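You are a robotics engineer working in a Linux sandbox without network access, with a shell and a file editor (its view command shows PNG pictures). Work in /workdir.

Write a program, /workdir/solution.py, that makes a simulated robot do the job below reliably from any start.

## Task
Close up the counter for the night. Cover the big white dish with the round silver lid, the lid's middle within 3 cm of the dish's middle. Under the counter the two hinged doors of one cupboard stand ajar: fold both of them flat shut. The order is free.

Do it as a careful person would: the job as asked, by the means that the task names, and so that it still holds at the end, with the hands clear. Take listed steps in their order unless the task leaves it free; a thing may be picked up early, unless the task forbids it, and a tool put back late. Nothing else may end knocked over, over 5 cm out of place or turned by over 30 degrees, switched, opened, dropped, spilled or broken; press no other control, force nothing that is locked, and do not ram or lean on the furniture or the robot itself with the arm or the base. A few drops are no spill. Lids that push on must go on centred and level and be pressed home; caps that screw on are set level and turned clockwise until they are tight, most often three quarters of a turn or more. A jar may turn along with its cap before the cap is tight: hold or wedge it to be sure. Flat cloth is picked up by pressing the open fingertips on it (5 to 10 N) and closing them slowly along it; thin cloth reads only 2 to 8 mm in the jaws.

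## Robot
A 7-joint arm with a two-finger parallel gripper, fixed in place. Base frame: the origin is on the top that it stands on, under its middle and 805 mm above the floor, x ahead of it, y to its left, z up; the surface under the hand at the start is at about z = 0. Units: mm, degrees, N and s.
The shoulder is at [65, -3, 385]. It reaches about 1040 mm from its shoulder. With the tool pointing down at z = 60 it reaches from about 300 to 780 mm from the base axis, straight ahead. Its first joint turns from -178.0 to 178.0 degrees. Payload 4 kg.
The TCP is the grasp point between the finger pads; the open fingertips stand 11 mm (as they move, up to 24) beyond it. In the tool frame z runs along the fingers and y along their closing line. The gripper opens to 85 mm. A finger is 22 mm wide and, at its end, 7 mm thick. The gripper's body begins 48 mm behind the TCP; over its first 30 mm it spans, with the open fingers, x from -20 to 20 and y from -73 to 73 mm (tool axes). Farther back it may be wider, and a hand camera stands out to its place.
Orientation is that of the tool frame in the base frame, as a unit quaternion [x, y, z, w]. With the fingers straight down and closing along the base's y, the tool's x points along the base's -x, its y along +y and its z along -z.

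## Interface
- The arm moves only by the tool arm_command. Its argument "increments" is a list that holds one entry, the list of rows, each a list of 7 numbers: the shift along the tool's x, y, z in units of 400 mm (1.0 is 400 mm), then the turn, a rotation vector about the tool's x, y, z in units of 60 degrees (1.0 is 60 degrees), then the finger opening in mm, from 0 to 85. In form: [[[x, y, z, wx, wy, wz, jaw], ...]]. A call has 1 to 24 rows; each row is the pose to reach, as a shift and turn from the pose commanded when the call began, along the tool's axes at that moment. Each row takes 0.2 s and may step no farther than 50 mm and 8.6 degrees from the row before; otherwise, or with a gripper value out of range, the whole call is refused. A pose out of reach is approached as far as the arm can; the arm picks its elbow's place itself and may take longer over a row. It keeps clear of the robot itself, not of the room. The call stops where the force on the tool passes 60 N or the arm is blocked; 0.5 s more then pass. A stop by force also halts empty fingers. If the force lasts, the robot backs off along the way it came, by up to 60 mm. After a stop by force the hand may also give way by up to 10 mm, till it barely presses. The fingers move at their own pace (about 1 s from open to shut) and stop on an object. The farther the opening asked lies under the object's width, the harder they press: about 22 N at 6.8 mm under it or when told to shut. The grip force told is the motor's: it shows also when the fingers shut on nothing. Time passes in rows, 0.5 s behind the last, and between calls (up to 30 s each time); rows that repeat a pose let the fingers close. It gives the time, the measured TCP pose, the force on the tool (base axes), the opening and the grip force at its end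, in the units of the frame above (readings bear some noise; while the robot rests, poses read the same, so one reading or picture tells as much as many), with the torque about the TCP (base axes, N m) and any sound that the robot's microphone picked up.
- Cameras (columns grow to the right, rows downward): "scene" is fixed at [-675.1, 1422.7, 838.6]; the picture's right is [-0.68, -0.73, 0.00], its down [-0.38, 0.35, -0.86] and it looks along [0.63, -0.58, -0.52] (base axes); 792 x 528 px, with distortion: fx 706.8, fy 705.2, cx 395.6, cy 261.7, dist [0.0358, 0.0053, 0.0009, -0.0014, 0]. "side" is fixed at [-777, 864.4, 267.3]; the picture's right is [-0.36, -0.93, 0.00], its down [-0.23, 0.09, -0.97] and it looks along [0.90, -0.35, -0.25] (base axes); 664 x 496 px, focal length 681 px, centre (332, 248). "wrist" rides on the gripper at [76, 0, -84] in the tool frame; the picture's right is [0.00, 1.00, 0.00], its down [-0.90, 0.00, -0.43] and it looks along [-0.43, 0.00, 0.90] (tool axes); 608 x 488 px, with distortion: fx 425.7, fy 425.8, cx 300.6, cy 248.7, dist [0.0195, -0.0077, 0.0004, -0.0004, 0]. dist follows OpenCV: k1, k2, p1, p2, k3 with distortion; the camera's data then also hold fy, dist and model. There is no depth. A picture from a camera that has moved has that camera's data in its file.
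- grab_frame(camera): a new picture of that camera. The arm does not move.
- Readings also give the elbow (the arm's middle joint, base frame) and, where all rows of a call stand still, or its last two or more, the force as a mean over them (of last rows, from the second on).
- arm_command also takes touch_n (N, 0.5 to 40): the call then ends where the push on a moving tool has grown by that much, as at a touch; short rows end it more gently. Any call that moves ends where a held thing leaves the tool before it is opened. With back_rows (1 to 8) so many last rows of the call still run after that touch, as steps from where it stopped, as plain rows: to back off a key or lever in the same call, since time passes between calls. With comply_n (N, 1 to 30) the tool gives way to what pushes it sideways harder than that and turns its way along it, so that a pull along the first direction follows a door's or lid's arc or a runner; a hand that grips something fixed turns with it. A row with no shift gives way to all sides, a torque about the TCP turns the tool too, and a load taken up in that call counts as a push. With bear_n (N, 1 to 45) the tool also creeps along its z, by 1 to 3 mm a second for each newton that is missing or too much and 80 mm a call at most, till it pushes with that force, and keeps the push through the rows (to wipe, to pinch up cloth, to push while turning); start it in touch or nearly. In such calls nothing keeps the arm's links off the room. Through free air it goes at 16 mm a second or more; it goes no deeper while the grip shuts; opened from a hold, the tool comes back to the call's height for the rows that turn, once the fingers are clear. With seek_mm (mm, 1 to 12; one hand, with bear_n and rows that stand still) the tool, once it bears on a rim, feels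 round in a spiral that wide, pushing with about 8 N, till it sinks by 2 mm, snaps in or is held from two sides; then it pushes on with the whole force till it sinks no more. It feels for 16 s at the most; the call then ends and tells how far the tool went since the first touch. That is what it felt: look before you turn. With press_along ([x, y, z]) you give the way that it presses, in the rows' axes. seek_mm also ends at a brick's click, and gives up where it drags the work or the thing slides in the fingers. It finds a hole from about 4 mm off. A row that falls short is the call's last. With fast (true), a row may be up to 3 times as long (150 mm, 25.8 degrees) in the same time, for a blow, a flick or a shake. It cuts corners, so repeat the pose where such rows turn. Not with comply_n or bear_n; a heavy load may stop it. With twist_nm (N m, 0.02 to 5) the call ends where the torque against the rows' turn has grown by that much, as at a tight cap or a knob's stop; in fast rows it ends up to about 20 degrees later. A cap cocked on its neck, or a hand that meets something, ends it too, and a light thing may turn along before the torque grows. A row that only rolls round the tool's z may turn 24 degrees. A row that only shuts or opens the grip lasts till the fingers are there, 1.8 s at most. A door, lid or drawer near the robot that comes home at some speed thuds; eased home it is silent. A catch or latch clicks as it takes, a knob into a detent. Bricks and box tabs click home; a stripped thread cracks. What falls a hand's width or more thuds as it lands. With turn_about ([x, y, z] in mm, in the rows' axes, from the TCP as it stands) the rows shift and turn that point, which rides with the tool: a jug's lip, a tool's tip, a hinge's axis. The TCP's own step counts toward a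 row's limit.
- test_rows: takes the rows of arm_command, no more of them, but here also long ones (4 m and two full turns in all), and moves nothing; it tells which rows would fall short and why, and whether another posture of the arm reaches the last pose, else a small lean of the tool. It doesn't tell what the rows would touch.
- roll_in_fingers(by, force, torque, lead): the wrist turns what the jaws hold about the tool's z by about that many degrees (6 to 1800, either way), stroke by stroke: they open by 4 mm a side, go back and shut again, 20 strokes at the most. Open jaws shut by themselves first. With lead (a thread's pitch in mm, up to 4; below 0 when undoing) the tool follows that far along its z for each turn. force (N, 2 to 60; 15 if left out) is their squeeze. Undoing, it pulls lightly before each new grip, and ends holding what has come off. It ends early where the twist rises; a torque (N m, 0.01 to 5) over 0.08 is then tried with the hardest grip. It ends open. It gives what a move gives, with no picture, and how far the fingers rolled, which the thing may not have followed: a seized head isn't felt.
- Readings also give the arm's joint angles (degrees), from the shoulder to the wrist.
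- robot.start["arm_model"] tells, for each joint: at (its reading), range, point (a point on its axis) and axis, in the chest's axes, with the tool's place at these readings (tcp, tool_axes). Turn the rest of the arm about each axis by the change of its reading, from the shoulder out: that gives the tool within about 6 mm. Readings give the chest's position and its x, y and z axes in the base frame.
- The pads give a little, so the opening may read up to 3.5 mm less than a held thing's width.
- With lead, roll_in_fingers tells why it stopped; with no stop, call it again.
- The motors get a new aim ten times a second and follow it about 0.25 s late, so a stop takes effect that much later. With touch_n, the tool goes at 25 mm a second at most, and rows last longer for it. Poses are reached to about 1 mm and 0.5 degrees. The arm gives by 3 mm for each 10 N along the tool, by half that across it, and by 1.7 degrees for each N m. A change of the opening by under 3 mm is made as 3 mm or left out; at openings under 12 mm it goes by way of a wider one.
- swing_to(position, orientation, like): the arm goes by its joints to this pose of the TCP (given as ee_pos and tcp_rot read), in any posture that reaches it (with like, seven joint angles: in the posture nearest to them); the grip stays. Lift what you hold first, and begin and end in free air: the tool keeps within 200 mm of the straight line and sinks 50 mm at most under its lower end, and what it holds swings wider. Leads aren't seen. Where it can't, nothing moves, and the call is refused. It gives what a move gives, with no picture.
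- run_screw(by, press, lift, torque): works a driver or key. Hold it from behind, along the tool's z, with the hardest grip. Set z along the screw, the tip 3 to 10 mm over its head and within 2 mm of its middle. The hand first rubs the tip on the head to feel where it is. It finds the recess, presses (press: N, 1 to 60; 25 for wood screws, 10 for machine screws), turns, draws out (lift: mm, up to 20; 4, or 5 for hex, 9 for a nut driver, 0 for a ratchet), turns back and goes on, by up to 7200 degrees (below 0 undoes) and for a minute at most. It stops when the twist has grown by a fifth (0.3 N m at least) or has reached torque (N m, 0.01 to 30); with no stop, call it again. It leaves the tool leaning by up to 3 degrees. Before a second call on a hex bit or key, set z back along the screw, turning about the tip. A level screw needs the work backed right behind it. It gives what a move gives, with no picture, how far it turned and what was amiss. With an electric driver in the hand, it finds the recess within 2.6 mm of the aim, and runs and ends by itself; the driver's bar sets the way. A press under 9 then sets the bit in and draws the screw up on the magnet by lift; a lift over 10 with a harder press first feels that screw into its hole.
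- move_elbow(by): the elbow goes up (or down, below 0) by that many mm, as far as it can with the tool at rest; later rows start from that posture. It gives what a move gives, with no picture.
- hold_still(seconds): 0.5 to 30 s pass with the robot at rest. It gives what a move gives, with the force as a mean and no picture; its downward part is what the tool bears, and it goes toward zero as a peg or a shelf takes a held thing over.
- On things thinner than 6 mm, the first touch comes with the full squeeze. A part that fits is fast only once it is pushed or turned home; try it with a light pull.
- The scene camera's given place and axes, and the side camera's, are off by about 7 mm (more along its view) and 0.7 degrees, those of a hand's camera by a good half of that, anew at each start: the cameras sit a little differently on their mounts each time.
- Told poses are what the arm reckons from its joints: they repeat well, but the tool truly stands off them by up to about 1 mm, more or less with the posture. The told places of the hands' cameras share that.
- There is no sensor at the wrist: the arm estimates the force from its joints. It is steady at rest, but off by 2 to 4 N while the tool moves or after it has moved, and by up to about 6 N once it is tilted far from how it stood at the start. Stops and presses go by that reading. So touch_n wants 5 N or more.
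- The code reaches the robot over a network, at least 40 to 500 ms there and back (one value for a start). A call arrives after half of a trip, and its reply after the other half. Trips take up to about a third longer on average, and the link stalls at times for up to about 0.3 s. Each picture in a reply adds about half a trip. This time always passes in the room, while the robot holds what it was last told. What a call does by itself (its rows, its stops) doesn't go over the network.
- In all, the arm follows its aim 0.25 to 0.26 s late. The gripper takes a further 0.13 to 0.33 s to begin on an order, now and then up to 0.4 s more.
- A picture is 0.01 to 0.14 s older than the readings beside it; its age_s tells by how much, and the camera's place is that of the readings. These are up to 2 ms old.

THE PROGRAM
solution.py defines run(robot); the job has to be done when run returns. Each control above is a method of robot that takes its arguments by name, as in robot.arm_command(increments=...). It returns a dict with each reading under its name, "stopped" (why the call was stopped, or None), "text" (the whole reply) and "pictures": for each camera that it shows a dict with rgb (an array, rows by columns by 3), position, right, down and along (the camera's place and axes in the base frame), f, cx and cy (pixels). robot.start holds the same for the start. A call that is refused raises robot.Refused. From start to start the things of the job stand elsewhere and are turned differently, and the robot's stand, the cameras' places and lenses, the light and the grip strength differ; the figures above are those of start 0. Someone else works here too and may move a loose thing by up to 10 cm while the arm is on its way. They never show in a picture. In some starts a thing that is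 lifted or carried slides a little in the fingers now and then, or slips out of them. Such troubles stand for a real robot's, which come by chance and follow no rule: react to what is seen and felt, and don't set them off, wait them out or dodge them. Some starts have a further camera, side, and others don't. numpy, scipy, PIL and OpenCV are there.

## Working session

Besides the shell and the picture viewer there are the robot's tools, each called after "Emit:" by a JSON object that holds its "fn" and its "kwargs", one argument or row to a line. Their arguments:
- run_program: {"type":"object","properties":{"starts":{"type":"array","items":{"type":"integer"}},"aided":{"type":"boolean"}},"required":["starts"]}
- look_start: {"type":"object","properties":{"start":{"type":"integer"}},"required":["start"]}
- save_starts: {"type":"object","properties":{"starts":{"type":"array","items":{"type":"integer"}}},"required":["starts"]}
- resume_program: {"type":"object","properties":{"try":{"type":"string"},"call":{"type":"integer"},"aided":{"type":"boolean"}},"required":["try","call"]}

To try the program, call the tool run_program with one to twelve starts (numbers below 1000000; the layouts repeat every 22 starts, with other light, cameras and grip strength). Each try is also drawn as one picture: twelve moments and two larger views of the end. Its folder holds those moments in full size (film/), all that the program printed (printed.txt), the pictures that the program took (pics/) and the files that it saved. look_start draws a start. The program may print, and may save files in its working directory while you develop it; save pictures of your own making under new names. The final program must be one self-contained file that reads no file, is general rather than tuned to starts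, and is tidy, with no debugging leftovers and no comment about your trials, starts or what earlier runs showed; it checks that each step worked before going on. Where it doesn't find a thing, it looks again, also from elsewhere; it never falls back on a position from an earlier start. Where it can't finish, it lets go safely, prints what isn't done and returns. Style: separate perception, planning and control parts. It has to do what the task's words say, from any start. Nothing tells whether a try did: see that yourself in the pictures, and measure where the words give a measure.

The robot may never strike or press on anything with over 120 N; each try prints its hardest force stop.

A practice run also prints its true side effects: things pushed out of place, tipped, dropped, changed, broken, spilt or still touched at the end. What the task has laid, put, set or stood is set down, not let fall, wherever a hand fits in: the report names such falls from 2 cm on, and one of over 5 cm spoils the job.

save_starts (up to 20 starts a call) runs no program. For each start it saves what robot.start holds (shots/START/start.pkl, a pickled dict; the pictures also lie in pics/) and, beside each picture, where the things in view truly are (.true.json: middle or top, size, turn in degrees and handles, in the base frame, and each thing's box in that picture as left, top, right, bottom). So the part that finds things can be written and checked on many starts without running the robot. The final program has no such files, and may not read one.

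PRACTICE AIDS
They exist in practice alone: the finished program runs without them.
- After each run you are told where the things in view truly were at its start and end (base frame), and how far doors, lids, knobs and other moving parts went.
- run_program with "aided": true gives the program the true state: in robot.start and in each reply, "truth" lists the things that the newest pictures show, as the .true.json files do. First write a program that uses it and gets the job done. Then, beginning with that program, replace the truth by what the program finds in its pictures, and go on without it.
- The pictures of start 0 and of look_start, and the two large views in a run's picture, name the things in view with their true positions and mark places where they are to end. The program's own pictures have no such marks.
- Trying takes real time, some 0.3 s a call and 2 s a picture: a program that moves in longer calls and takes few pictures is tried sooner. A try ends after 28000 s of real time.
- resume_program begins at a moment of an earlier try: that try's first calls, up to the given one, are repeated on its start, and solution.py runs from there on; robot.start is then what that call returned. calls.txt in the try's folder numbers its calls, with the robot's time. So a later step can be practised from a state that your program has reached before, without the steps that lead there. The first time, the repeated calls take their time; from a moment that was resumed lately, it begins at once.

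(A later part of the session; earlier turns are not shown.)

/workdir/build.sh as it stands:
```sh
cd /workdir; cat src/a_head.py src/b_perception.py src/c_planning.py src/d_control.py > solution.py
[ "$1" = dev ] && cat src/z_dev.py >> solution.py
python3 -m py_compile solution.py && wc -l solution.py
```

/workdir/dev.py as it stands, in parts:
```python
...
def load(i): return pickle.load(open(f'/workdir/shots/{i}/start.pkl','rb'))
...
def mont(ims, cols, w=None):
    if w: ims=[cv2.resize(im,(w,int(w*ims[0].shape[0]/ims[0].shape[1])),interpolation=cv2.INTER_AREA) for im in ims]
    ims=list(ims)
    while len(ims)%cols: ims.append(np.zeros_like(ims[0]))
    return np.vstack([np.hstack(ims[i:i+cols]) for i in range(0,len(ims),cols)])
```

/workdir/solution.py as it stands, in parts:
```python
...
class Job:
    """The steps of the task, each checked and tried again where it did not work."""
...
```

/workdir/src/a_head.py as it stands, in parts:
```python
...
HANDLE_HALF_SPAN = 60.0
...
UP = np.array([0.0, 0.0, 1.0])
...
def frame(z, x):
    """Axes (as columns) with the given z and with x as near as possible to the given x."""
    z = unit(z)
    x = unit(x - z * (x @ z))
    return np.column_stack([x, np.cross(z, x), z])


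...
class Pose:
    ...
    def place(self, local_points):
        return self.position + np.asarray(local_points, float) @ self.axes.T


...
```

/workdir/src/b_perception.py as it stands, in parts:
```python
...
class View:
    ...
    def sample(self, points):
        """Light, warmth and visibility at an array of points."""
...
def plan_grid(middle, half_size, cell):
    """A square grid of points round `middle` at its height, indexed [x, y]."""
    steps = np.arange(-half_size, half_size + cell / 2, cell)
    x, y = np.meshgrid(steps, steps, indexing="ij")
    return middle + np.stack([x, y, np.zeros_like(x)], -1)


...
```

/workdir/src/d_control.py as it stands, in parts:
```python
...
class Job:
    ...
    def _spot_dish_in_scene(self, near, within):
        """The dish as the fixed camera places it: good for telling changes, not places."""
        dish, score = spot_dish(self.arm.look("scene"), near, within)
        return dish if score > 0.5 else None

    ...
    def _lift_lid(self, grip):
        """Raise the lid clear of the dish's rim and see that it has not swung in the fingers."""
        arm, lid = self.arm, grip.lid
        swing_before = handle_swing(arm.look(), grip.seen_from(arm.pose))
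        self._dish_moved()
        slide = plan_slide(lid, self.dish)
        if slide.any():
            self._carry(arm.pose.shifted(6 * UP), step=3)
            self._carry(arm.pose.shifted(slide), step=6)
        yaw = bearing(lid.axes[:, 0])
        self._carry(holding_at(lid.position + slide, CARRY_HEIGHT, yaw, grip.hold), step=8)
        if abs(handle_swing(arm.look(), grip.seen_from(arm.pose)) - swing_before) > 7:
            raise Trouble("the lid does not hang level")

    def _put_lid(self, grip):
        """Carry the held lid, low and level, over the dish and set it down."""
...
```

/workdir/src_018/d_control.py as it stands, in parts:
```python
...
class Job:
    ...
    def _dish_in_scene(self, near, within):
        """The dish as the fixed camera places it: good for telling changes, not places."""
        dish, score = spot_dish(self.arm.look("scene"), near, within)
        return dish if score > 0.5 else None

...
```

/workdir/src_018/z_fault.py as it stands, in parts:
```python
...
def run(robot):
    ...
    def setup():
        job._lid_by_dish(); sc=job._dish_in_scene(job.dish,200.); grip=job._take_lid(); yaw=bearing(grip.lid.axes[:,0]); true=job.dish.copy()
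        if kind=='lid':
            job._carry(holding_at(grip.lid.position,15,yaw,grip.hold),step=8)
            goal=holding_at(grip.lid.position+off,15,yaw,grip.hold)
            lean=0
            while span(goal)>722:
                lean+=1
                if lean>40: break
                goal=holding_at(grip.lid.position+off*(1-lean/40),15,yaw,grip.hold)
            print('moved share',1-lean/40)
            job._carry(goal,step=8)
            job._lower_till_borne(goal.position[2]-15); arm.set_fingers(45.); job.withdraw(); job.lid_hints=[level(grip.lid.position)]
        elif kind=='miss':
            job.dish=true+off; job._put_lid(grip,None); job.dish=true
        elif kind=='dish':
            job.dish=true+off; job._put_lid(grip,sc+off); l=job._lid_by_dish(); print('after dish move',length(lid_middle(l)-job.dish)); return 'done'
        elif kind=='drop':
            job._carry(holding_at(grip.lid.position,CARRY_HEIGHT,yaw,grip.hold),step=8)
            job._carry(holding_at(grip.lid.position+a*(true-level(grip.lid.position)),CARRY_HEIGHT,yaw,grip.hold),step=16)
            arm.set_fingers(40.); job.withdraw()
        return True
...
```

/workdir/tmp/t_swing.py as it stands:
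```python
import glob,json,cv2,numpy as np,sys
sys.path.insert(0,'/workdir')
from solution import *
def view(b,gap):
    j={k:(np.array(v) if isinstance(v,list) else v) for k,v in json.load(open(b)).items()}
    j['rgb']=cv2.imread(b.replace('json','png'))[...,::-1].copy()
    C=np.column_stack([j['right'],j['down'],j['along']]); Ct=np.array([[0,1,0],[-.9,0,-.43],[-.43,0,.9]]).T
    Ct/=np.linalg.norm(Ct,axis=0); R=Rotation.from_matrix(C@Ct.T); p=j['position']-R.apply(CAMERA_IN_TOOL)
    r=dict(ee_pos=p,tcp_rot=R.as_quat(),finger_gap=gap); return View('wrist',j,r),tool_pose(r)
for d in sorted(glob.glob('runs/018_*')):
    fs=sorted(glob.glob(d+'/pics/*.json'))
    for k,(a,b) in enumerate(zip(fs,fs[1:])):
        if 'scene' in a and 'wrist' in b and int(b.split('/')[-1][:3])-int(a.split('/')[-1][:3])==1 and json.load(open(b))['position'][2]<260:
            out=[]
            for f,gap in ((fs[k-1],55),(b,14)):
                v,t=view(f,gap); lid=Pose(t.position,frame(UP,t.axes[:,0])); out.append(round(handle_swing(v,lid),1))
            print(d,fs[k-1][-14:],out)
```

```bash
cd /workdir; cat >> tmp/t_swing.py <<'E'
ims=[]
from dev import mont
for d in sorted(glob.glob('runs/018_*')):
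    fs=sorted(glob.glob(d+'/pics/*.json'))
    for k,(a,b) in enumerate(zip(fs,fs[1:])):
        if 'scene' in a and 'wrist' in b and int(b.split('/')[-1][:3])-int(a.split('/')[-1][:3])==1 and json.load(open(b))['position'][2]<260:
            for f,gap in ((fs[k-1],55),(b,14)):
                v,t=view(f,gap); lid=Pose(t.position,frame(UP,t.axes[:,0]))
                patch = plan_grid(np.array([HANDLE_HALF_SPAN, 0.0, -40]), 60.0, 1.0)[45:95]
                light,_,seen=v.sample(lid.place(patch)); im=np.uint8(np.clip((light-2.8)*90,0,255)*seen)[::-1]
                im=cv2.cvtColor(cv2.resize(im,None,fx=3,fy=3),cv2.COLOR_GRAY2BGR)
                g=np.median(light[seen]); dk=np.where(seen,light,g).min(0)
                cv2.polylines(im,[np.int32(np.c_[np.arange(121)*3,150-(dk-2.8)*50])],False,(0,0,255)); th=.55*dk.min()+.45*g
                cv2.line(im,(0,int(150-(th-2.8)*50)),(363,int(150-(th-2.8)*50)),(0,255,0)); cv2.putText(im,d[14:],(2,14),0,.5,(255,0,0)); ims.append(im)
cv2.imwrite('tmp/sw.png',mont(ims,4))
E
python3 tmp/t_swing.py >/dev/null
```

```text
(no output)
```

View /workdir/tmp/sw.png

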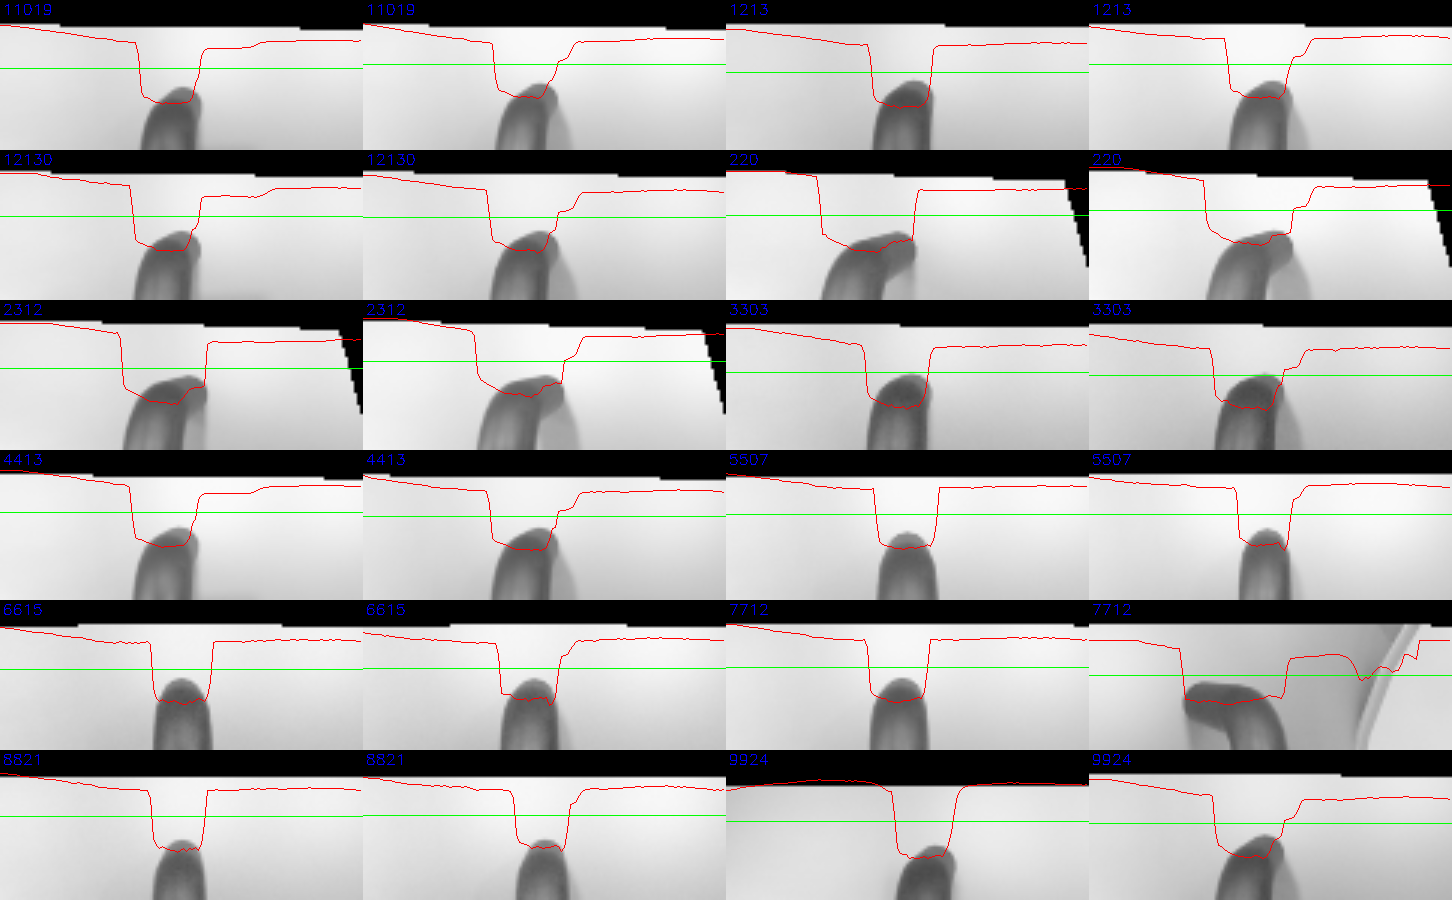

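```bash
cd /workdir; python3 - <<'E'
s=open('src/d_control.py').read()
s=s.replace("- swing_before) > 7:","- swing_before) > 12:")
open('src/d_control.py','w').write(s)
s=open('src/z_fault.py').read()
a=s.index('_SCEN='); b=s.index('def run')
s=s[:a]+'''_SCEN={12:('lid',-100,0),34:('lid',-85,45),0:('lid',-100,0),2:('lid',-85,-45),5:('lid',-70,0),3:('lid',-110,0),
       6:('lid',-90,30),7:('lid',-100,0),8:('lid',-80,-30),10:('lid',-100,0),9:('drop',.35,0),13:('drop',.2,0),14:('drop',.28,0),1:('dish',60,-70),4:('dish',-30,80),
       22:('lid',80,-50),15:('miss',40,0),16:('drop',.2,0)}
'''+s[b:]
s=s.replace("sc=job._dish_in_scene(job.dish,200.)","job.dish_in_scene=sc=job._spot_dish_in_scene(job.dish,200.)")
s=s.replace("position,15,yaw","position,5,yaw").replace("off,15,yaw","off,5,yaw").replace("/40),15,yaw","/40),5,yaw").replace("position[2]-15","position[2]-5")
s=s.replace("job.dish=true+off; job._put_lid(grip,None)","job._lift_lid(grip); job.dish=true+off; job.dish_in_scene=None; job._put_lid(grip)")
s=s.replace("job.dish=true+off; job._put_lid(grip,sc+off)","job._lift_lid(grip); job.dish=true+off; job.dish_in_scene=sc+off; job._put_lid(grip)")
open('src/z_fault.py','w').write(s)
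E
bash build.sh dev; cat src/z_fault.py >> solution.py; python3 -m py_compile solution.py
```

```text
1168 solution.py
```

Emit:
{"fn": "run_program", "kwargs": {
  "starts": [12,0,3,6,10,2],
  "aided": true
}}

```text
start 12: the program ran to its end; ended at 91 s after 53 calls; force stops 0; side effects: none; picture: runs/019_start12/film.png
truly, at the start (base frame, mm): soup pot lid middle [850.0, -30.0, 34.0], turned 90.0 degrees; serving dish middle [480.0, -25.0, 20.0], turned 79.0 degrees; dish cupboard right door middle [526.0, 186.0, -367.0], turned to 15.0 degrees (shut 0.0, open 100.0); dish cupboard left door middle [934.0, 187.0, -367.0], turned to 15.0 degrees (shut 0.0, open 100.0); steel scourer middle [76.0, -141.0, 7.0], turned 91.0 degrees
truly, at the end (base frame, mm): soup pot lid middle [483.0, -24.0, 61.0], turned 92.0 degrees; serving dish middle [480.0, -25.0, 20.0], turned 79.0 degrees; dish cupboard right door middle [526.0, 186.0, -367.0], turned to 15.0 degrees (shut 0.0, open 100.0); dish cupboard left door middle [934.0, 187.0, -367.0], turned to 15.0 degrees (shut 0.0, open 100.0)
truly, parts that move: dish cupboard right door turns from 0 (shut) to 100 (open) degrees: 15 at the start, 15 to 15 on the way, 15 at the end; dish cupboard left door turns from 0 (shut) to 100 (open) degrees: 15 at the start, 15 to 15 on the way, 15 at the end; order bell knob slides from 0 (shut) to 6 (open) mm: -0 at the start, -0 to -0 on the way, -0 at the end
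scenario 12 lid -100 0
moved share 1.0
[('soup pot', [754.0, -31.0, 34.0]), ('serving ', [480.0, -25.0, 20.0])]
The lid lies 5 mm from the dish's middle, tilted by 0 degrees.
covered True

start 0: the program ran to its end; ended at 108 s after 65 calls; force stops 0; side effects: none; picture: runs/019_start0/film.png
truly, at the start (base frame, mm): soup pot lid middle [622.0, 580.0, 34.0], turned 135.0 degrees; serving dish middle [357.0, 322.0, 20.0], turned 124.0 degrees; dish cupboard right door middle [240.0, 504.0, -367.0], turned to 15.0 degrees (shut 0.0, open 100.0); dish cupboard left door middle [529.0, 792.0, -367.0], turned to 15.0 degrees (shut 0.0, open 100.0)
truly, at the end (base frame, mm): soup pot lid middle [355.0, 322.0, 61.0], turned 135.0 degrees; serving dish middle [357.0, 322.0, 20.0], turned 124.0 degrees; dish cupboard right door middle [240.0, 504.0, -367.0], turned to 15.0 degrees (shut 0.0, open 100.0); dish cupboard left door middle [529.0, 792.0, -367.0], turned to 15.0 degrees (shut 0.0, open 100.0)
truly, parts that move: dish cupboard right door turns from 0 (shut) to 100 (open) degrees: 15 at the start, 15 to 15 on the way, 15 at the end; dish cupboard left door turns from 0 (shut) to 100 (open) degrees: 15 at the start, 15 to 15 on the way, 15 at the end; order bell knob slides from 0 (shut) to 6 (open) mm: -0 at the start, -0 to -0 on the way, -0 at the end
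scenario 0 lid -100 0
moved share 1.0
[('soup pot', [552.0, 510.0, 34.0]), ('serving ', [357.0, 322.0, 20.0])]
cover_dish: the handle is no longer where it was seen
The lid lies 3 mm from the dish's middle, tilted by 2 degrees.
covered True

start 3: the program ran to its end; ended at 107 s after 55 calls; force stops 0; side effects: none; picture: runs/019_start3/film.png
truly, at the start (base frame, mm): soup pot lid middle [800.0, 20.0, 34.0], turned 90.0 degrees; serving dish middle [430.0, 25.0, 20.0], turned 79.0 degrees; dish cupboard right door middle [476.0, 236.0, -367.0], turned to 15.0 degrees (shut 0.0, open 100.0); dish cupboard left door middle [884.0, 237.0, -367.0], turned to 15.0 degrees (shut 0.0, open 100.0); steel scourer middle [191.0, -190.0, 7.0], turned 91.0 degrees
truly, at the end (base frame, mm): soup pot lid middle [431.0, 28.0, 61.0], turned 89.0 degrees; serving dish middle [430.0, 25.0, 20.0], turned 79.0 degrees; dish cupboard right door middle [476.0, 236.0, -367.0], turned to 15.0 degrees (shut 0.0, open 100.0); dish cupboard left door middle [884.0, 237.0, -367.0], turned to 15.0 degrees (shut 0.0, open 100.0)
truly, parts that move: dish cupboard right door turns from 0 (shut) to 100 (open) degrees: 15 at the start, 15 to 15 on the way, 15 at the end; dish cupboard left door turns from 0 (shut) to 100 (open) degrees: 15 at the start, 15 to 15 on the way, 15 at the end; order bell knob slides from 0 (shut) to 6 (open) mm: -0 at the start, -0 to -0 on the way, -0 at the end
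scenario 3 lid -110 0
moved share 1.0
[('soup pot', [693.0, 20.0, 34.0]), ('serving ', [430.0, 25.0, 20.0])]
The lid lies 2 mm from the dish's middle, tilted by 2 degrees.
covered True

start 6: the program ran to its end; ended at 152 s after 72 calls; force stops 0; side effects: none; picture: runs/019_start6/film.png
truly, at the start (base frame, mm): soup pot lid middle [800.0, -30.0, 34.0], turned 90.0 degrees; serving dish middle [430.0, -25.0, 20.0], turned 79.0 degrees; dish cupboard right door middle [476.0, 186.0, -367.0], turned to 15.0 degrees (shut 0.0, open 100.0); dish cupboard left door middle [884.0, 187.0, -367.0], turned to 15.0 degrees (shut 0.0, open 100.0)
truly, at the end (base frame, mm): soup pot lid middle [429.0, -26.0, 61.0], turned 89.0 degrees; serving dish middle [430.0, -25.0, 20.0], turned 79.0 degrees; dish cupboard right door middle [476.0, 186.0, -367.0], turned to 15.0 degrees (shut 0.0, open 100.0); dish cupboard left door middle [884.0, 187.0, -367.0], turned to 15.0 degrees (shut 0.0, open 100.0)
truly, parts that move: dish cupboard right door turns from 0 (shut) to 100 (open) degrees: 15 at the start, 15 to 15 on the way, 15 at the end; dish cupboard left door turns from 0 (shut) to 100 (open) degrees: 15 at the start, 15 to 15 on the way, 15 at the end; order bell knob slides from 0 (shut) to 6 (open) mm: -0 at the start, -0 to -0 on the way, -0 at the end
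scenario 6 lid -90 30
moved share 1.0
[('soup pot', [710.0, 0.0, 34.0]), ('serving ', [430.0, -25.0, 20.0])]
cover_dish: a move was stopped (stopped in row 5: the held thing left the tool; the commanded pose is now the measured one)
The lid lies 2 mm from the dish's middle, tilted by 1 degrees.
covered True

start 10: the program ran to its end; ended at 119 s after 63 calls; force stops 0; side effects: none; picture: runs/019_start10/film.png
truly, at the start (base frame, mm): soup pot lid middle [474.0, -516.0, 34.0], turned 45.0 degrees; serving dish middle [216.0, -251.0, 20.0], turned 34.0 degrees; dish cupboard right door middle [398.0, -134.0, -367.0], turned to 15.0 degrees (shut 0.0, open 100.0); dish cupboard left door middle [686.0, -423.0, -367.0], turned to 15.0 degrees (shut 0.0, open 100.0)
truly, at the end (base frame, mm): soup pot lid middle [221.0, -251.0, 61.0], turned 44.0 degrees; serving dish middle [216.0, -251.0, 20.0], turned 34.0 degrees; dish cupboard right door middle [398.0, -134.0, -367.0], turned to 15.0 degrees (shut 0.0, open 100.0); dish cupboard left door middle [686.0, -423.0, -367.0], turned to 15.0 degrees (shut 0.0, open 100.0)
truly, parts that move: dish cupboard right door turns from 0 (shut) to 100 (open) degrees: 15 at the start, 15 to 15 on the way, 15 at the end; dish cupboard left door turns from 0 (shut) to 100 (open) degrees: 15 at the start, 15 to 15 on the way, 15 at the end; order bell knob slides from 0 (shut) to 6 (open) mm: -0 at the start, -0 to -0 on the way, -0 at the end
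scenario 10 lid -100 0
setup: the handle is no longer where it was seen
moved share 1.0
[('soup pot', [420.0, -399.0, 34.0]), ('serving ', [216.0, -251.0, 20.0])]
The lid lies 5 mm from the dish's middle, tilted by 1 degrees.
covered True

start 2: the program ran to its end; ended at 137 s after 83 calls; force stops 0; side effects: none; picture: runs/019_start2/film.png
truly, at the start (base frame, mm): soup pot lid middle [622.0, 580.0, 34.0], turned 135.0 degrees; serving dish middle [357.0, 322.0, 20.0], turned 124.0 degrees; dish cupboard right door middle [240.0, 504.0, -367.0], turned to 15.0 degrees (shut 0.0, open 100.0); dish cupboard left door middle [529.0, 792.0, -367.0], turned to 15.0 degrees (shut 0.0, open 100.0)
truly, at the end (base frame, mm): soup pot lid middle [358.0, 325.0, 62.0], turned 137.0 degrees; serving dish middle [357.0, 322.0, 20.0], turned 124.0 degrees; dish cupboard right door middle [240.0, 504.0, -367.0], turned to 15.0 degrees (shut 0.0, open 100.0); dish cupboard left door middle [529.0, 792.0, -367.0], turned to 15.0 degrees (shut 0.0, open 100.0)
truly, parts that move: dish cupboard right door turns from 0 (shut) to 100 (open) degrees: 15 at the start, 15 to 15 on the way, 15 at the end; dish cupboard left door turns from 0 (shut) to 100 (open) degrees: 15 at the start, 15 to 15 on the way, 15 at the end; order bell knob slides from 0 (shut) to 6 (open) mm: -0 at the start, -0 to -0 on the way, -0 at the end
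scenario 2 lid -85 -45
setup: the handle is no longer where it was seen
moved share 1.0
[('soup pot', [648.0, 560.0, 34.0]), ('serving ', [357.0, 322.0, 20.0])]
cover_dish: a move was stopped (stopped in row 5: the held thing left the tool; the commanded pose is now the measured one)
The lid lies 4 mm from the dish's middle, tilted by 1 degrees.
covered True
```

```bash
cd /workdir; for d in runs/019_*; do echo $d $(grep -E 'handle_swing|SETUP|stopped' $d/log.txt | sed 's/.*handle_swing//; s/^call \([0-9]*\) \([0-9.]*\) \(\[[^]]*\]\).*stopped.*: \(.\{12\}\).*/<\3 \4>/'); done; sed -n '/SETUP DONE/,$p' runs/019_start6/log.txt | cut -c1-170
```

```text
runs/019_start0 <[552, 506, 64] the force on> SETUP DONE -8.6 -8.6 <[357, 318, 90] the force on>
runs/019_start10 <[424, -396, 62] the force on> SETUP DONE -15.8 -15.8 <[222, -250, 89] the force on>
runs/019_start12 <[753, -39, 63] the force on> SETUP DONE -18.6 -17.2 <[482, -30, 90] the force on>
runs/019_start2 <[644, 558, 64] the force on> SETUP DONE -30.1 <[649, 560, 100] the held thi> -32.9 -31.5 <[357, 323, 91] the force on>
runs/019_start3 <[692, 24, 62] the force on> SETUP DONE -8.6 -8.6 <[431, 30, 89] the force on>
runs/019_start6 <[709, 2, 64] the force on> SETUP DONE -5.7 <[748, 5, 99] the held thi> -7.2 -7.2 <[428, -23, 89] the force on>
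SETUP DONE
call  60.4 [427, 49, 328] F [-1, -2, -1] gap 84.8 q [4, 14, -4, 106, 1, 60, 82] el [158, 2, 794]   
look 8 wrist
    spot_dish ([427.3, -20.9, 0.0], 0.94)
    measure_dish [427.5, -20.9, 0.0]
    measure_lid None
look 9 scene
    spot_dish ([437.5, -20.9, 0.0], 0.99)
call  65.9 [757, 47, 323] F [0, -1, 1] gap 84.8 q [4, 55, -1, 34, 1, 83, 86] el [404, 18, 626]   
look 10 wrist
    measure_lid ([709.6, 4.3, 63.7], 1.1, 89)
call  69.7 [709, 76, 329] F [0, 0, 0] gap 84.8 q [6, 53, -1, 36, 1, 90, 83] el [396, 32, 637]   
look 11 wrist
    measure_lid ([708.8, 3.1, 64.5], 0.6, 90)
call  74.0 [710, 3, 172] F [2, -2, 1] gap 58.8 q [-1, 59, -2, 54, 2, 67, 89] el [419, -10, 604]   
call 9 77.7 [708, 2, 106] F [0, -3, 0] gap 58.8 q [0, 63, -1, 57, 1, 60, 89] el [436, -7, 574]   
look 12 wrist
    handle_shift [1.0, 1.0]
call 9 81.4 [709, 2, 63] F [0, -2, 0] gap 58.8 q [0, 68, -1, 56, 1, 57, 89] el [449, -7, 546]   
look 13 wrist
    handle_shift [2.0, 1.5]
call  84.9 [709, 2, 63] F [-1, -2, 1] gap 13.5 q [0, 68, -1, 56, 1, 57, 89] el [449, -7, 546]   
look 14 wrist
    handle_swing -5.7
look 15 scene
    spot_dish ([437.5, -20.9, 0.0], 1.0)
call  88.7 [709, 2, 69] F [-1, -1, -2] gap 13.5 q [0, 67, -1, 56, 1, 57, 89] el [447, -8, 550]   
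call  91.1 [748, 6, 68] F [1, -1, -2] gap 13.5 q [0, 73, -1, 41, 1, 66, 89] el [463, -4, 506]   
call  92.8 [748, 5, 99] F [-1, -1, 2] gap 0.0 q [0, 71, -1, 41, 1, 69, 89] el [457, -5, 524] stopped in row 5: the held thing left the tool; the commanded pose is   
call  96.2 [747, 5, 98] F [0, -1, 0] gap 29.9 q [0, 71, -1, 41, 1, 68, 89] el [457, -5, 524]   
call  98.1 [747, 5, 158] F [0, -2, 1] gap 29.9 q [0, 67, -2, 39, 2, 75, 88] el [446, -6, 552]   
call  99.3 [747, 5, 179] F [0, -2, -1] gap 29.9 q [0, 66, -2, 38, 2, 77, 88] el [443, -6, 560]   
call  102.8 [427, 51, 329] F [0, -1, 0] gap 84.8 q [2, 14, -6, 106, 2, 60, 80] el [159, -1, 794]   
look 16 wrist
    spot_dish ([427.5, -20.9, 0.0], 0.97)
    measure_dish [427.8, -20.9, 0.0]
    measure_lid None
look 17 scene
    spot_dish ([437.8, -20.9, 0.0], 0.99)
call  108.7 [728, 78, 328] F [0, 0, 0] gap 84.8 q [6, 54, -3, 36, 3, 86, 83] el [397, 29, 635]   
look 18 wrist
    measure_lid ([747.2, 8.0, 63.8], 0.5, 90)
call  112.8 [748, 7, 173] F [-2, 0, 1] gap 58.0 q [-1, 65, -4, 39, 3, 75, 88] el [442, -10, 560]   
call 9 116.3 [747, 8, 106] F [0, -2, 0] gap 58.0 q [-1, 70, -4, 41, 3, 69, 88] el [455, -10, 529]   
look 19 wrist
    handle_shift [1.0, 1.5]
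call 9 120.0 [747, 7, 62] F [0, -2, 0] gap 58.0 q [0, 73, -3, 42, 4, 64, 87] el [463, -8, 507]   
look 20 wrist
    handle_shift [1.5, 2.0]
call  123.6 [747, 7, 62] F [0, -1, 1] gap 13.5 q [0, 73, -3, 42, 4, 64, 87] el [463, -8, 507]   
look 21 wrist
    handle_swing -7.2
look 22 scene
    spot_dish ([437.8, -20.9, 0.0], 0.99)
call  126.5 [747, 7, 67] F [0, 0, -3] gap 13.5 q [0, 73, -2, 43, 2, 65, 88] el [462, -5, 511]   
call  127.8 [746, 7, 68] F [-1, -1, -2] gap 13.5 q [0, 72, -2, 43, 2, 65, 88] el [461, -5, 511]   
call  130.4 [748, 7, 126] F [1, -2, -2] gap 13.5 q [0, 68, -2, 41, 2, 70, 88] el [451, -5, 541]   
look 23 wrist
    handle_swing -7.2
call  136.4 [428, -22, 125] F [-2, -1, -1] gap 13.5 q [-6, 36, -3, 122, 5, 22, 88] el [306, -30, 725]   
look 24 scene
    spot_dish ([437.8, -25.9, 0.0], 0.85)
look 25 wrist
    handle_shift [0.0, 1.5]
call 7 142.3 [428, -23, 89] F [1, 0, 0] gap 13.5 q [-5, 42, -2, 122, 6, 16, 87] el [337, -30, 700] stopped in row 17: the force on the tool changed by as much as was ask 
call  145.0 [428, -22, 89] F [1, 1, 0] gap 45.5 q [-5, 42, -2, 122, 6, 16, 87] el [337, -30, 700]   
call  146.8 [428, -22, 149] F [0, -1, 0] gap 45.5 q [-7, 33, -4, 121, 6, 26, 87] el [285, -31, 739]   
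call  148.2 [428, -22, 181] F [-1, -2, 0] gap 45.5 q [-7, 28, -5, 119, 5, 32, 88] el [258, -31, 755]   
call  150.5 [427, 52, 328] F [0, -2, 1] gap 85.3 q [0, 14, -9, 106, 3, 60, 79] el [161, -5, 793]   
look 26 wrist
    spot_dish ([427.8, -20.9, 0.0], 0.97)
    measure_dish [427.5, -20.9, 0.0]
    measure_lid ([427.6, -22.5, 91.5], 0.9, 89)
```

```bash
cd /workdir; cat >> solution.py <<'E'
_ps=plan_slide; _lift=Job._lift_lid; _first=[True]
def _lift2(self,grip):
    global plan_slide
    if _first[0] and _ps(grip.lid,self.dish).any():
        print('slide off', np.round(_ps(grip.lid,self.dish))); _first[0]=False; plan_slide=lambda *a:np.zeros(3)
    try: _lift(self,grip)
    finally: plan_slide=_ps
Job._lift_lid=_lift2
E
```

```text
(no output)
```

Emit:
{"fn": "run_program", "kwargs": {
  "starts": [12,7,34,5,13,14,1,15],
  "aided": true
}}

```text
start 12: the program ran to its end; ended at 148 s after 86 calls; force stops 0; side effects: none; picture: runs/020_start12/film.png
truly, at the start (base frame, mm): soup pot lid middle [850.0, -30.0, 34.0], turned 90.0 degrees; serving dish middle [480.0, -25.0, 20.0], turned 79.0 degrees; dish cupboard right door middle [526.0, 186.0, -367.0], turned to 15.0 degrees (shut 0.0, open 100.0); dish cupboard left door middle [934.0, 187.0, -367.0], turned to 15.0 degrees (shut 0.0, open 100.0); steel scourer middle [76.0, -141.0, 7.0], turned 91.0 degrees
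truly, at the end (base frame, mm): soup pot lid middle [466.0, -21.0, 61.0], turned 90.0 degrees; serving dish middle [463.0, -24.0, 20.0], turned 78.0 degrees; dish cupboard right door middle [526.0, 186.0, -367.0], turned to 15.0 degrees (shut 0.0, open 100.0); dish cupboard left door middle [934.0, 187.0, -367.0], turned to 15.0 degrees (shut 0.0, open 100.0)
truly, parts that move: dish cupboard right door turns from 0 (shut) to 100 (open) degrees: 15 at the start, 15 to 15 on the way, 15 at the end; dish cupboard left door turns from 0 (shut) to 100 (open) degrees: 15 at the start, 15 to 15 on the way, 15 at the end; order bell knob slides from 0 (shut) to 6 (open) mm: -0 at the start, -0 to -0 on the way, -0 at the end
scenario 12 lid -100 0
setup: the handle is no longer where it was seen
moved share 1.0
[('soup pot', [687.0, -85.0, 34.0]), ('serving ', [463.0, -23.0, 21.0])]
slide off [ 81. -23.   0.]
cover_dish: the lid does not hang level
The lid lies 6 mm from the dish's middle, tilted by 1 degrees.
covered True

start 7: the program ran to its end; ended at 263 s after 161 calls; force stops 0; side effects: white dish was pushed out of place; picture: runs/020_start7/film.png
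truly, at the start (base frame, mm): soup pot lid middle [750.0, -30.0, 34.0], turned 90.0 degrees; serving dish middle [380.0, -25.0, 20.0], turned 79.0 degrees; dish cupboard right door middle [426.0, 186.0, -367.0], turned to 15.0 degrees (shut 0.0, open 100.0); dish cupboard left door middle [834.0, 187.0, -367.0], turned to 15.0 degrees (shut 0.0, open 100.0)
truly, at the end (base frame, mm): soup pot lid middle [488.0, -27.0, 34.0], turned 89.0 degrees; serving dish middle [315.0, -48.0, 29.0], turned 89.0 degrees; dish cupboard right door middle [426.0, 186.0, -367.0], turned to 15.0 degrees (shut 0.0, open 100.0); dish cupboard left door middle [834.0, 187.0, -367.0], turned to 15.0 degrees (shut 0.0, open 100.0)
truly, parts that move: dish cupboard right door turns from 0 (shut) to 100 (open) degrees: 15 at the start, 15 to 15 on the way, 15 at the end; dish cupboard left door turns from 0 (shut) to 100 (open) degrees: 15 at the start, 15 to 15 on the way, 15 at the end; order bell knob slides from 0 (shut) to 6 (open) mm: -0 at the start, -0 to -0 on the way, -0 at the end
scenario 7 lid -100 0
moved share 1.0
[('soup pot', [650.0, -30.0, 34.0]), ('serving ', [380.0, -25.0, 20.0])]
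slide off [51. -1.  0.]
cover_dish: a move was stopped (stopped in row 2: the arm was blocked; the commanded pose is now the measured one)
cover_dish: the lid slipped out of the fingers
cover_dish: the fingers did not close on the handle
cover_dish: the fingers did not close on the handle
cover_dish: the fingers did not close on the handle
cover_dish: the fingers did not close on the handle
cover_dish: the fingers did not close on the handle
cover_dish: the fingers did not close on the handle
covered False

start 34: the program ran to its end; ended at 165 s after 85 calls; force stops 0; side effects: white dish was pushed out of place; picture: runs/020_start34/film.png
truly, at the start (base frame, mm): soup pot lid middle [850.0, -30.0, 34.0], turned 90.0 degrees; serving dish middle [480.0, -25.0, 20.0], turned 79.0 degrees; dish cupboard right door middle [526.0, 186.0, -367.0], turned to 15.0 degrees (shut 0.0, open 100.0); dish cupboard left door middle [934.0, 186.0, -367.0], turned to 15.0 degrees (shut 0.0, open 100.0)
truly, at the end (base frame, mm): soup pot lid middle [286.0, -50.0, 62.0], turned 92.0 degrees; serving dish middle [272.0, -52.0, 20.0], turned 76.0 degrees; dish cupboard right door middle [526.0, 186.0, -367.0], turned to 15.0 degrees (shut 0.0, open 100.0); dish cupboard left door middle [934.0, 186.0, -367.0], turned to 15.0 degrees (shut 0.0, open 100.0); steel scourer middle [76.0, -141.0, 7.0], turned 90.0 degrees
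truly, parts that move: dish cupboard right door turns from 0 (shut) to 100 (open) degrees: 15 at the start, 15 to 15 on the way, 15 at the end; dish cupboard left door turns from 0 (shut) to 100 (open) degrees: 15 at the start, 15 to 15 on the way, 15 at the end; order bell knob slides from 0 (shut) to 6 (open) mm: -0 at the start, -0 to -0 on the way, -0 at the end
scenario 34 lid -85 45
moved share 1.0
[('soup pot', [769.0, 15.0, 34.0]), ('serving ', [480.0, -25.0, 20.0])]
slide off [29.  4.  0.]
cover_dish: the lid is not seen on the dish
The lid lies 14 mm from the dish's middle, tilted by 3 degrees.
covered True

start 5: the program ran to its end; ended at 109 s after 52 calls; force stops 0; side effects: none; picture: runs/020_start5/film.png
truly, at the start (base frame, mm): soup pot lid middle [750.0, -30.0, 34.0], turned 90.0 degrees; serving dish middle [380.0, -25.0, 20.0], turned 79.0 degrees; dish cupboard right door middle [426.0, 186.0, -367.0], turned to 15.0 degrees (shut 0.0, open 100.0); dish cupboard left door middle [834.0, 187.0, -367.0], turned to 15.0 degrees (shut 0.0, open 100.0)
truly, at the end (base frame, mm): soup pot lid middle [379.0, -22.0, 61.0], turned 90.0 degrees; serving dish middle [380.0, -25.0, 20.0], turned 79.0 degrees; dish cupboard right door middle [426.0, 186.0, -367.0], turned to 15.0 degrees (shut 0.0, open 100.0); dish cupboard left door middle [834.0, 187.0, -367.0], turned to 15.0 degrees (shut 0.0, open 100.0)
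truly, parts that move: dish cupboard right door turns from 0 (shut) to 100 (open) degrees: 15 at the start, 15 to 15 on the way, 15 at the end; dish cupboard left door turns from 0 (shut) to 100 (open) degrees: 15 at the start, 15 to 15 on the way, 15 at the end; order bell knob slides from 0 (shut) to 6 (open) mm: -0 at the start, -0 to -0 on the way, -0 at the end
scenario 5 lid -70 0
moved share 1.0
[('soup pot', [679.0, -30.0, 34.0]), ('serving ', [380.0, -25.0, 20.0])]
slide off [21. -0.  0.]
The lid lies 2 mm from the dish's middle, tilted by 1 degrees.
covered True

start 13: the program ran to its end; ended at 91 s after 47 calls; force stops 0; side effects: none; picture: runs/020_start13/film.png
truly, at the start (base frame, mm): soup pot lid middle [800.0, -30.0, 34.0], turned 90.0 degrees; serving dish middle [430.0, -25.0, 20.0], turned 79.0 degrees; dish cupboard right door middle [476.0, 186.0, -367.0], turned to 15.0 degrees (shut 0.0, open 100.0); dish cupboard left door middle [884.0, 186.0, -367.0], turned to 15.0 degrees (shut 0.0, open 100.0)
truly, at the end (base frame, mm): soup pot lid middle [435.0, -23.0, 61.0], turned 90.0 degrees; serving dish middle [429.0, -25.0, 20.0], turned 80.0 degrees; dish cupboard right door middle [476.0, 186.0, -367.0], turned to 15.0 degrees (shut 0.0, open 100.0); dish cupboard left door middle [884.0, 186.0, -367.0], turned to 15.0 degrees (shut 0.0, open 100.0)
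truly, parts that move: dish cupboard right door turns from 0 (shut) to 100 (open) degrees: 15 at the start, 15 to 15 on the way, 15 at the end; dish cupboard left door turns from 0 (shut) to 100 (open) degrees: 15 at the start, 15 to 15 on the way, 15 at the end; order bell knob slides from 0 (shut) to 6 (open) mm: -0 at the start, -0 to -0 on the way, -0 at the end
scenario 13 drop 0.2 0
[('soup pot', [742.0, -30.0, 34.0]), ('serving ', [429.0, -25.0, 20.0])]
slide off [ 9. -0.  0.]
The lid lies 6 mm from the dish's middle, tilted by 2 degrees.
covered True

start 14: the program ran to its end; ended at 106 s after 51 calls; force stops 0; side effects: none; picture: runs/020_start14/film.png
truly, at the start (base frame, mm): soup pot lid middle [509.0, -552.0, 34.0], turned 45.0 degrees; serving dish middle [251.0, -286.0, 20.0], turned 34.0 degrees; dish cupboard right door middle [433.0, -170.0, -367.0], turned to 15.0 degrees (shut 0.0, open 100.0); dish cupboard left door middle [721.0, -458.0, -367.0], turned to 15.0 degrees (shut 0.0, open 100.0)
truly, at the end (base frame, mm): soup pot lid middle [250.0, -285.0, 61.0], turned 45.0 degrees; serving dish middle [251.0, -286.0, 20.0], turned 34.0 degrees; dish cupboard right door middle [433.0, -170.0, -367.0], turned to 15.0 degrees (shut 0.0, open 100.0); dish cupboard left door middle [721.0, -458.0, -367.0], turned to 15.0 degrees (shut 0.0, open 100.0)
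truly, parts that move: dish cupboard right door turns from 0 (shut) to 100 (open) degrees: 15 at the start, 15 to 15 on the way, 15 at the end; dish cupboard left door turns from 0 (shut) to 100 (open) degrees: 15 at the start, 15 to 15 on the way, 15 at the end
scenario 14 drop 0.28 0
[('soup pot', [440.0, -483.0, 57.0]), ('serving ', [251.0, -286.0, 20.0])]
The lid lies 4 mm from the dish's middle, tilted by 1 degrees.
covered True

start 1: the program ran to its end; ended at 65 s after 34 calls; force stops 0; side effects: none; picture: runs/020_start1/film.png
truly, at the start (base frame, mm): soup pot lid middle [800.0, -30.0, 34.0], turned 90.0 degrees; serving dish middle [430.0, -25.0, 20.0], turned 79.0 degrees; dish cupboard right door middle [476.0, 186.0, -367.0], turned to 15.0 degrees (shut 0.0, open 100.0); dish cupboard left door middle [884.0, 187.0, -367.0], turned to 15.0 degrees (shut 0.0, open 100.0)
truly, at the end (base frame, mm): soup pot lid middle [423.0, -24.0, 62.0], turned 89.0 degrees; serving dish middle [430.0, -25.0, 20.0], turned 79.0 degrees; dish cupboard right door middle [476.0, 186.0, -367.0], turned to 15.0 degrees (shut 0.0, open 100.0); dish cupboard left door middle [884.0, 187.0, -367.0], turned to 15.0 degrees (shut 0.0, open 100.0)
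truly, parts that move: dish cupboard right door turns from 0 (shut) to 100 (open) degrees: 15 at the start, 15 to 15 on the way, 15 at the end; dish cupboard left door turns from 0 (shut) to 100 (open) degrees: 15 at the start, 15 to 15 on the way, 15 at the end; order bell knob slides from 0 (shut) to 6 (open) mm: -0 at the start, -0 to -0 on the way, -0 at the end
scenario 1 dish 60 -70
after dish move 6.70749439680437
[('soup pot', [423.0, -24.0, 62.0]), ('serving ', [430.0, -25.0, 20.0])]

start 15: the program ran to its end; ended at 96 s after 56 calls; force stops 0; side effects: none; picture: runs/020_start15/film.png
truly, at the start (base frame, mm): soup pot lid middle [750.0, -30.0, 34.0], turned 90.0 degrees; serving dish middle [380.0, -25.0, 20.0], turned 79.0 degrees; dish cupboard right door middle [426.0, 186.0, -367.0], turned to 15.0 degrees (shut 0.0, open 100.0); dish cupboard left door middle [834.0, 187.0, -367.0], turned to 15.0 degrees (shut 0.0, open 100.0)
truly, at the end (base frame, mm): soup pot lid middle [381.0, -27.0, 61.0], turned 91.0 degrees; serving dish middle [380.0, -25.0, 20.0], turned 79.0 degrees; dish cupboard right door middle [426.0, 186.0, -367.0], turned to 15.0 degrees (shut 0.0, open 100.0); dish cupboard left door middle [834.0, 187.0, -367.0], turned to 15.0 degrees (shut 0.0, open 100.0)
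truly, parts that move: dish cupboard right door turns from 0 (shut) to 100 (open) degrees: 15 at the start, 15 to 15 on the way, 15 at the end; dish cupboard left door turns from 0 (shut) to 100 (open) degrees: 15 at the start, 15 to 15 on the way, 15 at the end; order bell knob slides from 0 (shut) to 6 (open) mm: -0 at the start, -0 to -0 on the way, -0 at the end
scenario 15 miss 40 0
[('soup pot', [422.0, -24.0, 64.0]), ('serving ', [380.0, -25.0, 20.0])]
The lid lies 6 mm from the dish's middle, tilted by 1 degrees.
covered True
```

```bash
cd /workdir; for d in runs/020_*; do echo $d $(grep -E 'handle_swing|SETUP' $d/log.txt | sed 's/.*handle_swing//'); done; for s in 7 34; do sed -n '/SETUP DONE/,$p' runs/020_start$s/log.txt | sed 's/ q \[.*el \[[^]]*\]//' | cut -c1-130 | sed -n '14,44p'; echo; done
```

```text
runs/020_start1 -1.4 -2.9 SETUP DONE
runs/020_start12 SETUP DONE -14.3 -28.6 -11.5 -11.5
runs/020_start13 SETUP DONE -10.0 -7.2
runs/020_start14 SETUP DONE 15.8 15.8
runs/020_start15 -7.2 -7.2 SETUP DONE -12.9 -12.9
runs/020_start34 SETUP DONE -20.1 -24.4 -11.5 -12.9
runs/020_start5 SETUP DONE 5.7 2.9
runs/020_start7 SETUP DONE 1.4 -10.0 -2.9
    measure_lid ([649.9, -32.5, 60.0], 0.4, 90)
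call  61.4 [649, -31, 171] F [0, 0, 0] gap 57.9   
call 9 64.5 [649, -31, 107] F [-1, 0, 1] gap 57.9   
look 12 wrist
    handle_shift [2.5, -1.5]
call 9 67.1 [650, -32, 61] F [-1, 0, 1] gap 57.9   
look 13 wrist
    handle_shift [3.0, -1.5]
call  69.7 [650, -32, 62] F [-2, 0, 0] gap 13.5   
look 14 wrist
    handle_swing 1.4
look 15 scene
    spot_dish ([379.7, -21.5, 0.0], 0.98)
call  72.2 [650, -32, 125] F [-1, 0, -4] gap 13.5   
look 16 wrist
    handle_swing -10.0
call  76.5 [402, -26, 135] F [29, 1, 9] gap 13.5   
call  78.0 [402, -27, 131] F [2, 0, -2] gap 13.5 stopped in row 2: the arm was blocked; the commanded pose is now the m  
call 7 79.4 [405, -28, 128] F [1, -1, -3] gap 13.5 stopped in row 4: the force on the tool changed by as much as was aske  
call 7 80.8 [409, -27, 124] F [-1, -1, -2] gap 13.5 stopped in row 4: the force on the tool changed by as much as was aske  
call 7 82.3 [412, -27, 121] F [-1, -1, -3] gap 13.5 stopped in row 4: the force on the tool changed by as much as was aske  
call 7 83.7 [415, -27, 119] F [1, -1, -5] gap 13.5 stopped in row 4: the force on the tool changed by as much as was aske  
call  85.7 [412, -27, 120] F [-2, 0, -1] gap 44.7   
call  87.1 [407, -28, 180] F [0, 0, -1] gap 44.7   
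call  88.9 [380, 46, 328] F [0, 0, -1] gap 84.9   
look 17 wrist
    spot_dish ([274.7, -36.5, 0.0], 0.83)
    measure_dish [276.4, -35.7, 0.0]
call  90.5 [274, 35, 328] F [0, 1, 0] gap 84.9   
look 18 wrist
    spot_dish ([274.7, -36.5, 0.0], 0.85)

    measure_lid ([772.1, 13.9, 63.1], 0.5, 91)
call  69.8 [756, 12, 172] F [-1, 0, 0] gap 54.8   
call 9 73.2 [766, 14, 107] F [0, 0, 1] gap 54.8   
look 12 wrist
    handle_shift [-1.0, -2.0]
call 9 76.3 [772, 14, 62] F [0, -1, 1] gap 54.8   
look 13 wrist
    handle_shift [-0.5, -2.0]
call  79.4 [773, 14, 62] F [-1, 0, 2] gap 13.7   
look 14 wrist
    handle_swing -20.1
look 15 scene
    spot_dish ([488.1, 9.9, 0.0], 0.98)
call  82.7 [772, 14, 126] F [1, -1, -3] gap 13.7   
look 16 wrist
    handle_swing -24.4
call  87.9 [489, -23, 128] F [8, 0, 3] gap 13.7   
call  89.0 [484, -25, 127] F [8, 1, 6] gap 13.7   
look 17 scene
    spot_dish ([408.1, -50.1, 0.0], 0.23)
look 18 wrist
    handle_shift [0.0, 4.0]
call 7 91.9 [481, -25, 113] F [0, 0, -6] gap 13.7 stopped in row 6: the force on the tool changed by as much as was aske  
call 7 94.5 [486, -25, 99] F [0, 0, -4] gap 13.7 stopped in row 9: the force on the tool changed by as much as was aske  
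call 7 97.0 [489, -25, 86] F [0, 0, -4] gap 13.7 stopped in row 8: the force on the tool changed by as much as was aske  
call  99.2 [489, -25, 86] F [0, -1, -2] gap 44.8   
call  100.8 [480, -26, 146] F [0, 0, -1] gap 44.8   
call  102.1 [480, -25, 180] F [-1, -1, 0] gap 44.8   
call  104.2 [484, 47, 328] F [1, 0, 0] gap 84.7   
look 19 wrist
    spot_dish ([273.1, -55.1, 0.0], 0.57)
```

```bash
cd /workdir; python3 - <<'E'
import pickle,cv2
from dev import mont
ims=[]
for s,ns in ((7,(14,16)),(34,(14,16)),(12,None)):
    import re
    if ns is None:
        L=open(f'runs/020_start{s}/log.txt').read().splitlines(); ns=[int(L[i-1].split()[1]) for i,l in enumerate(L) if 'handle_swing' in l][:2]
    for n in ns:
        im=pickle.load(open(f'runs/020_start{s}/v_{n:02d}_wrist.pkl','rb'))['pic']['rgb'][...,::-1].copy(); cv2.putText(im,f'{s} {n}',(5,25),0,.8,(0,0,255),2); ims.append(im)
ims=[ims[i] for i in (0,2,4,1,3,5)]
cv2.imwrite('tmp/sw.png',mont(ims,3,500))
E
```

```text
(no output)
```

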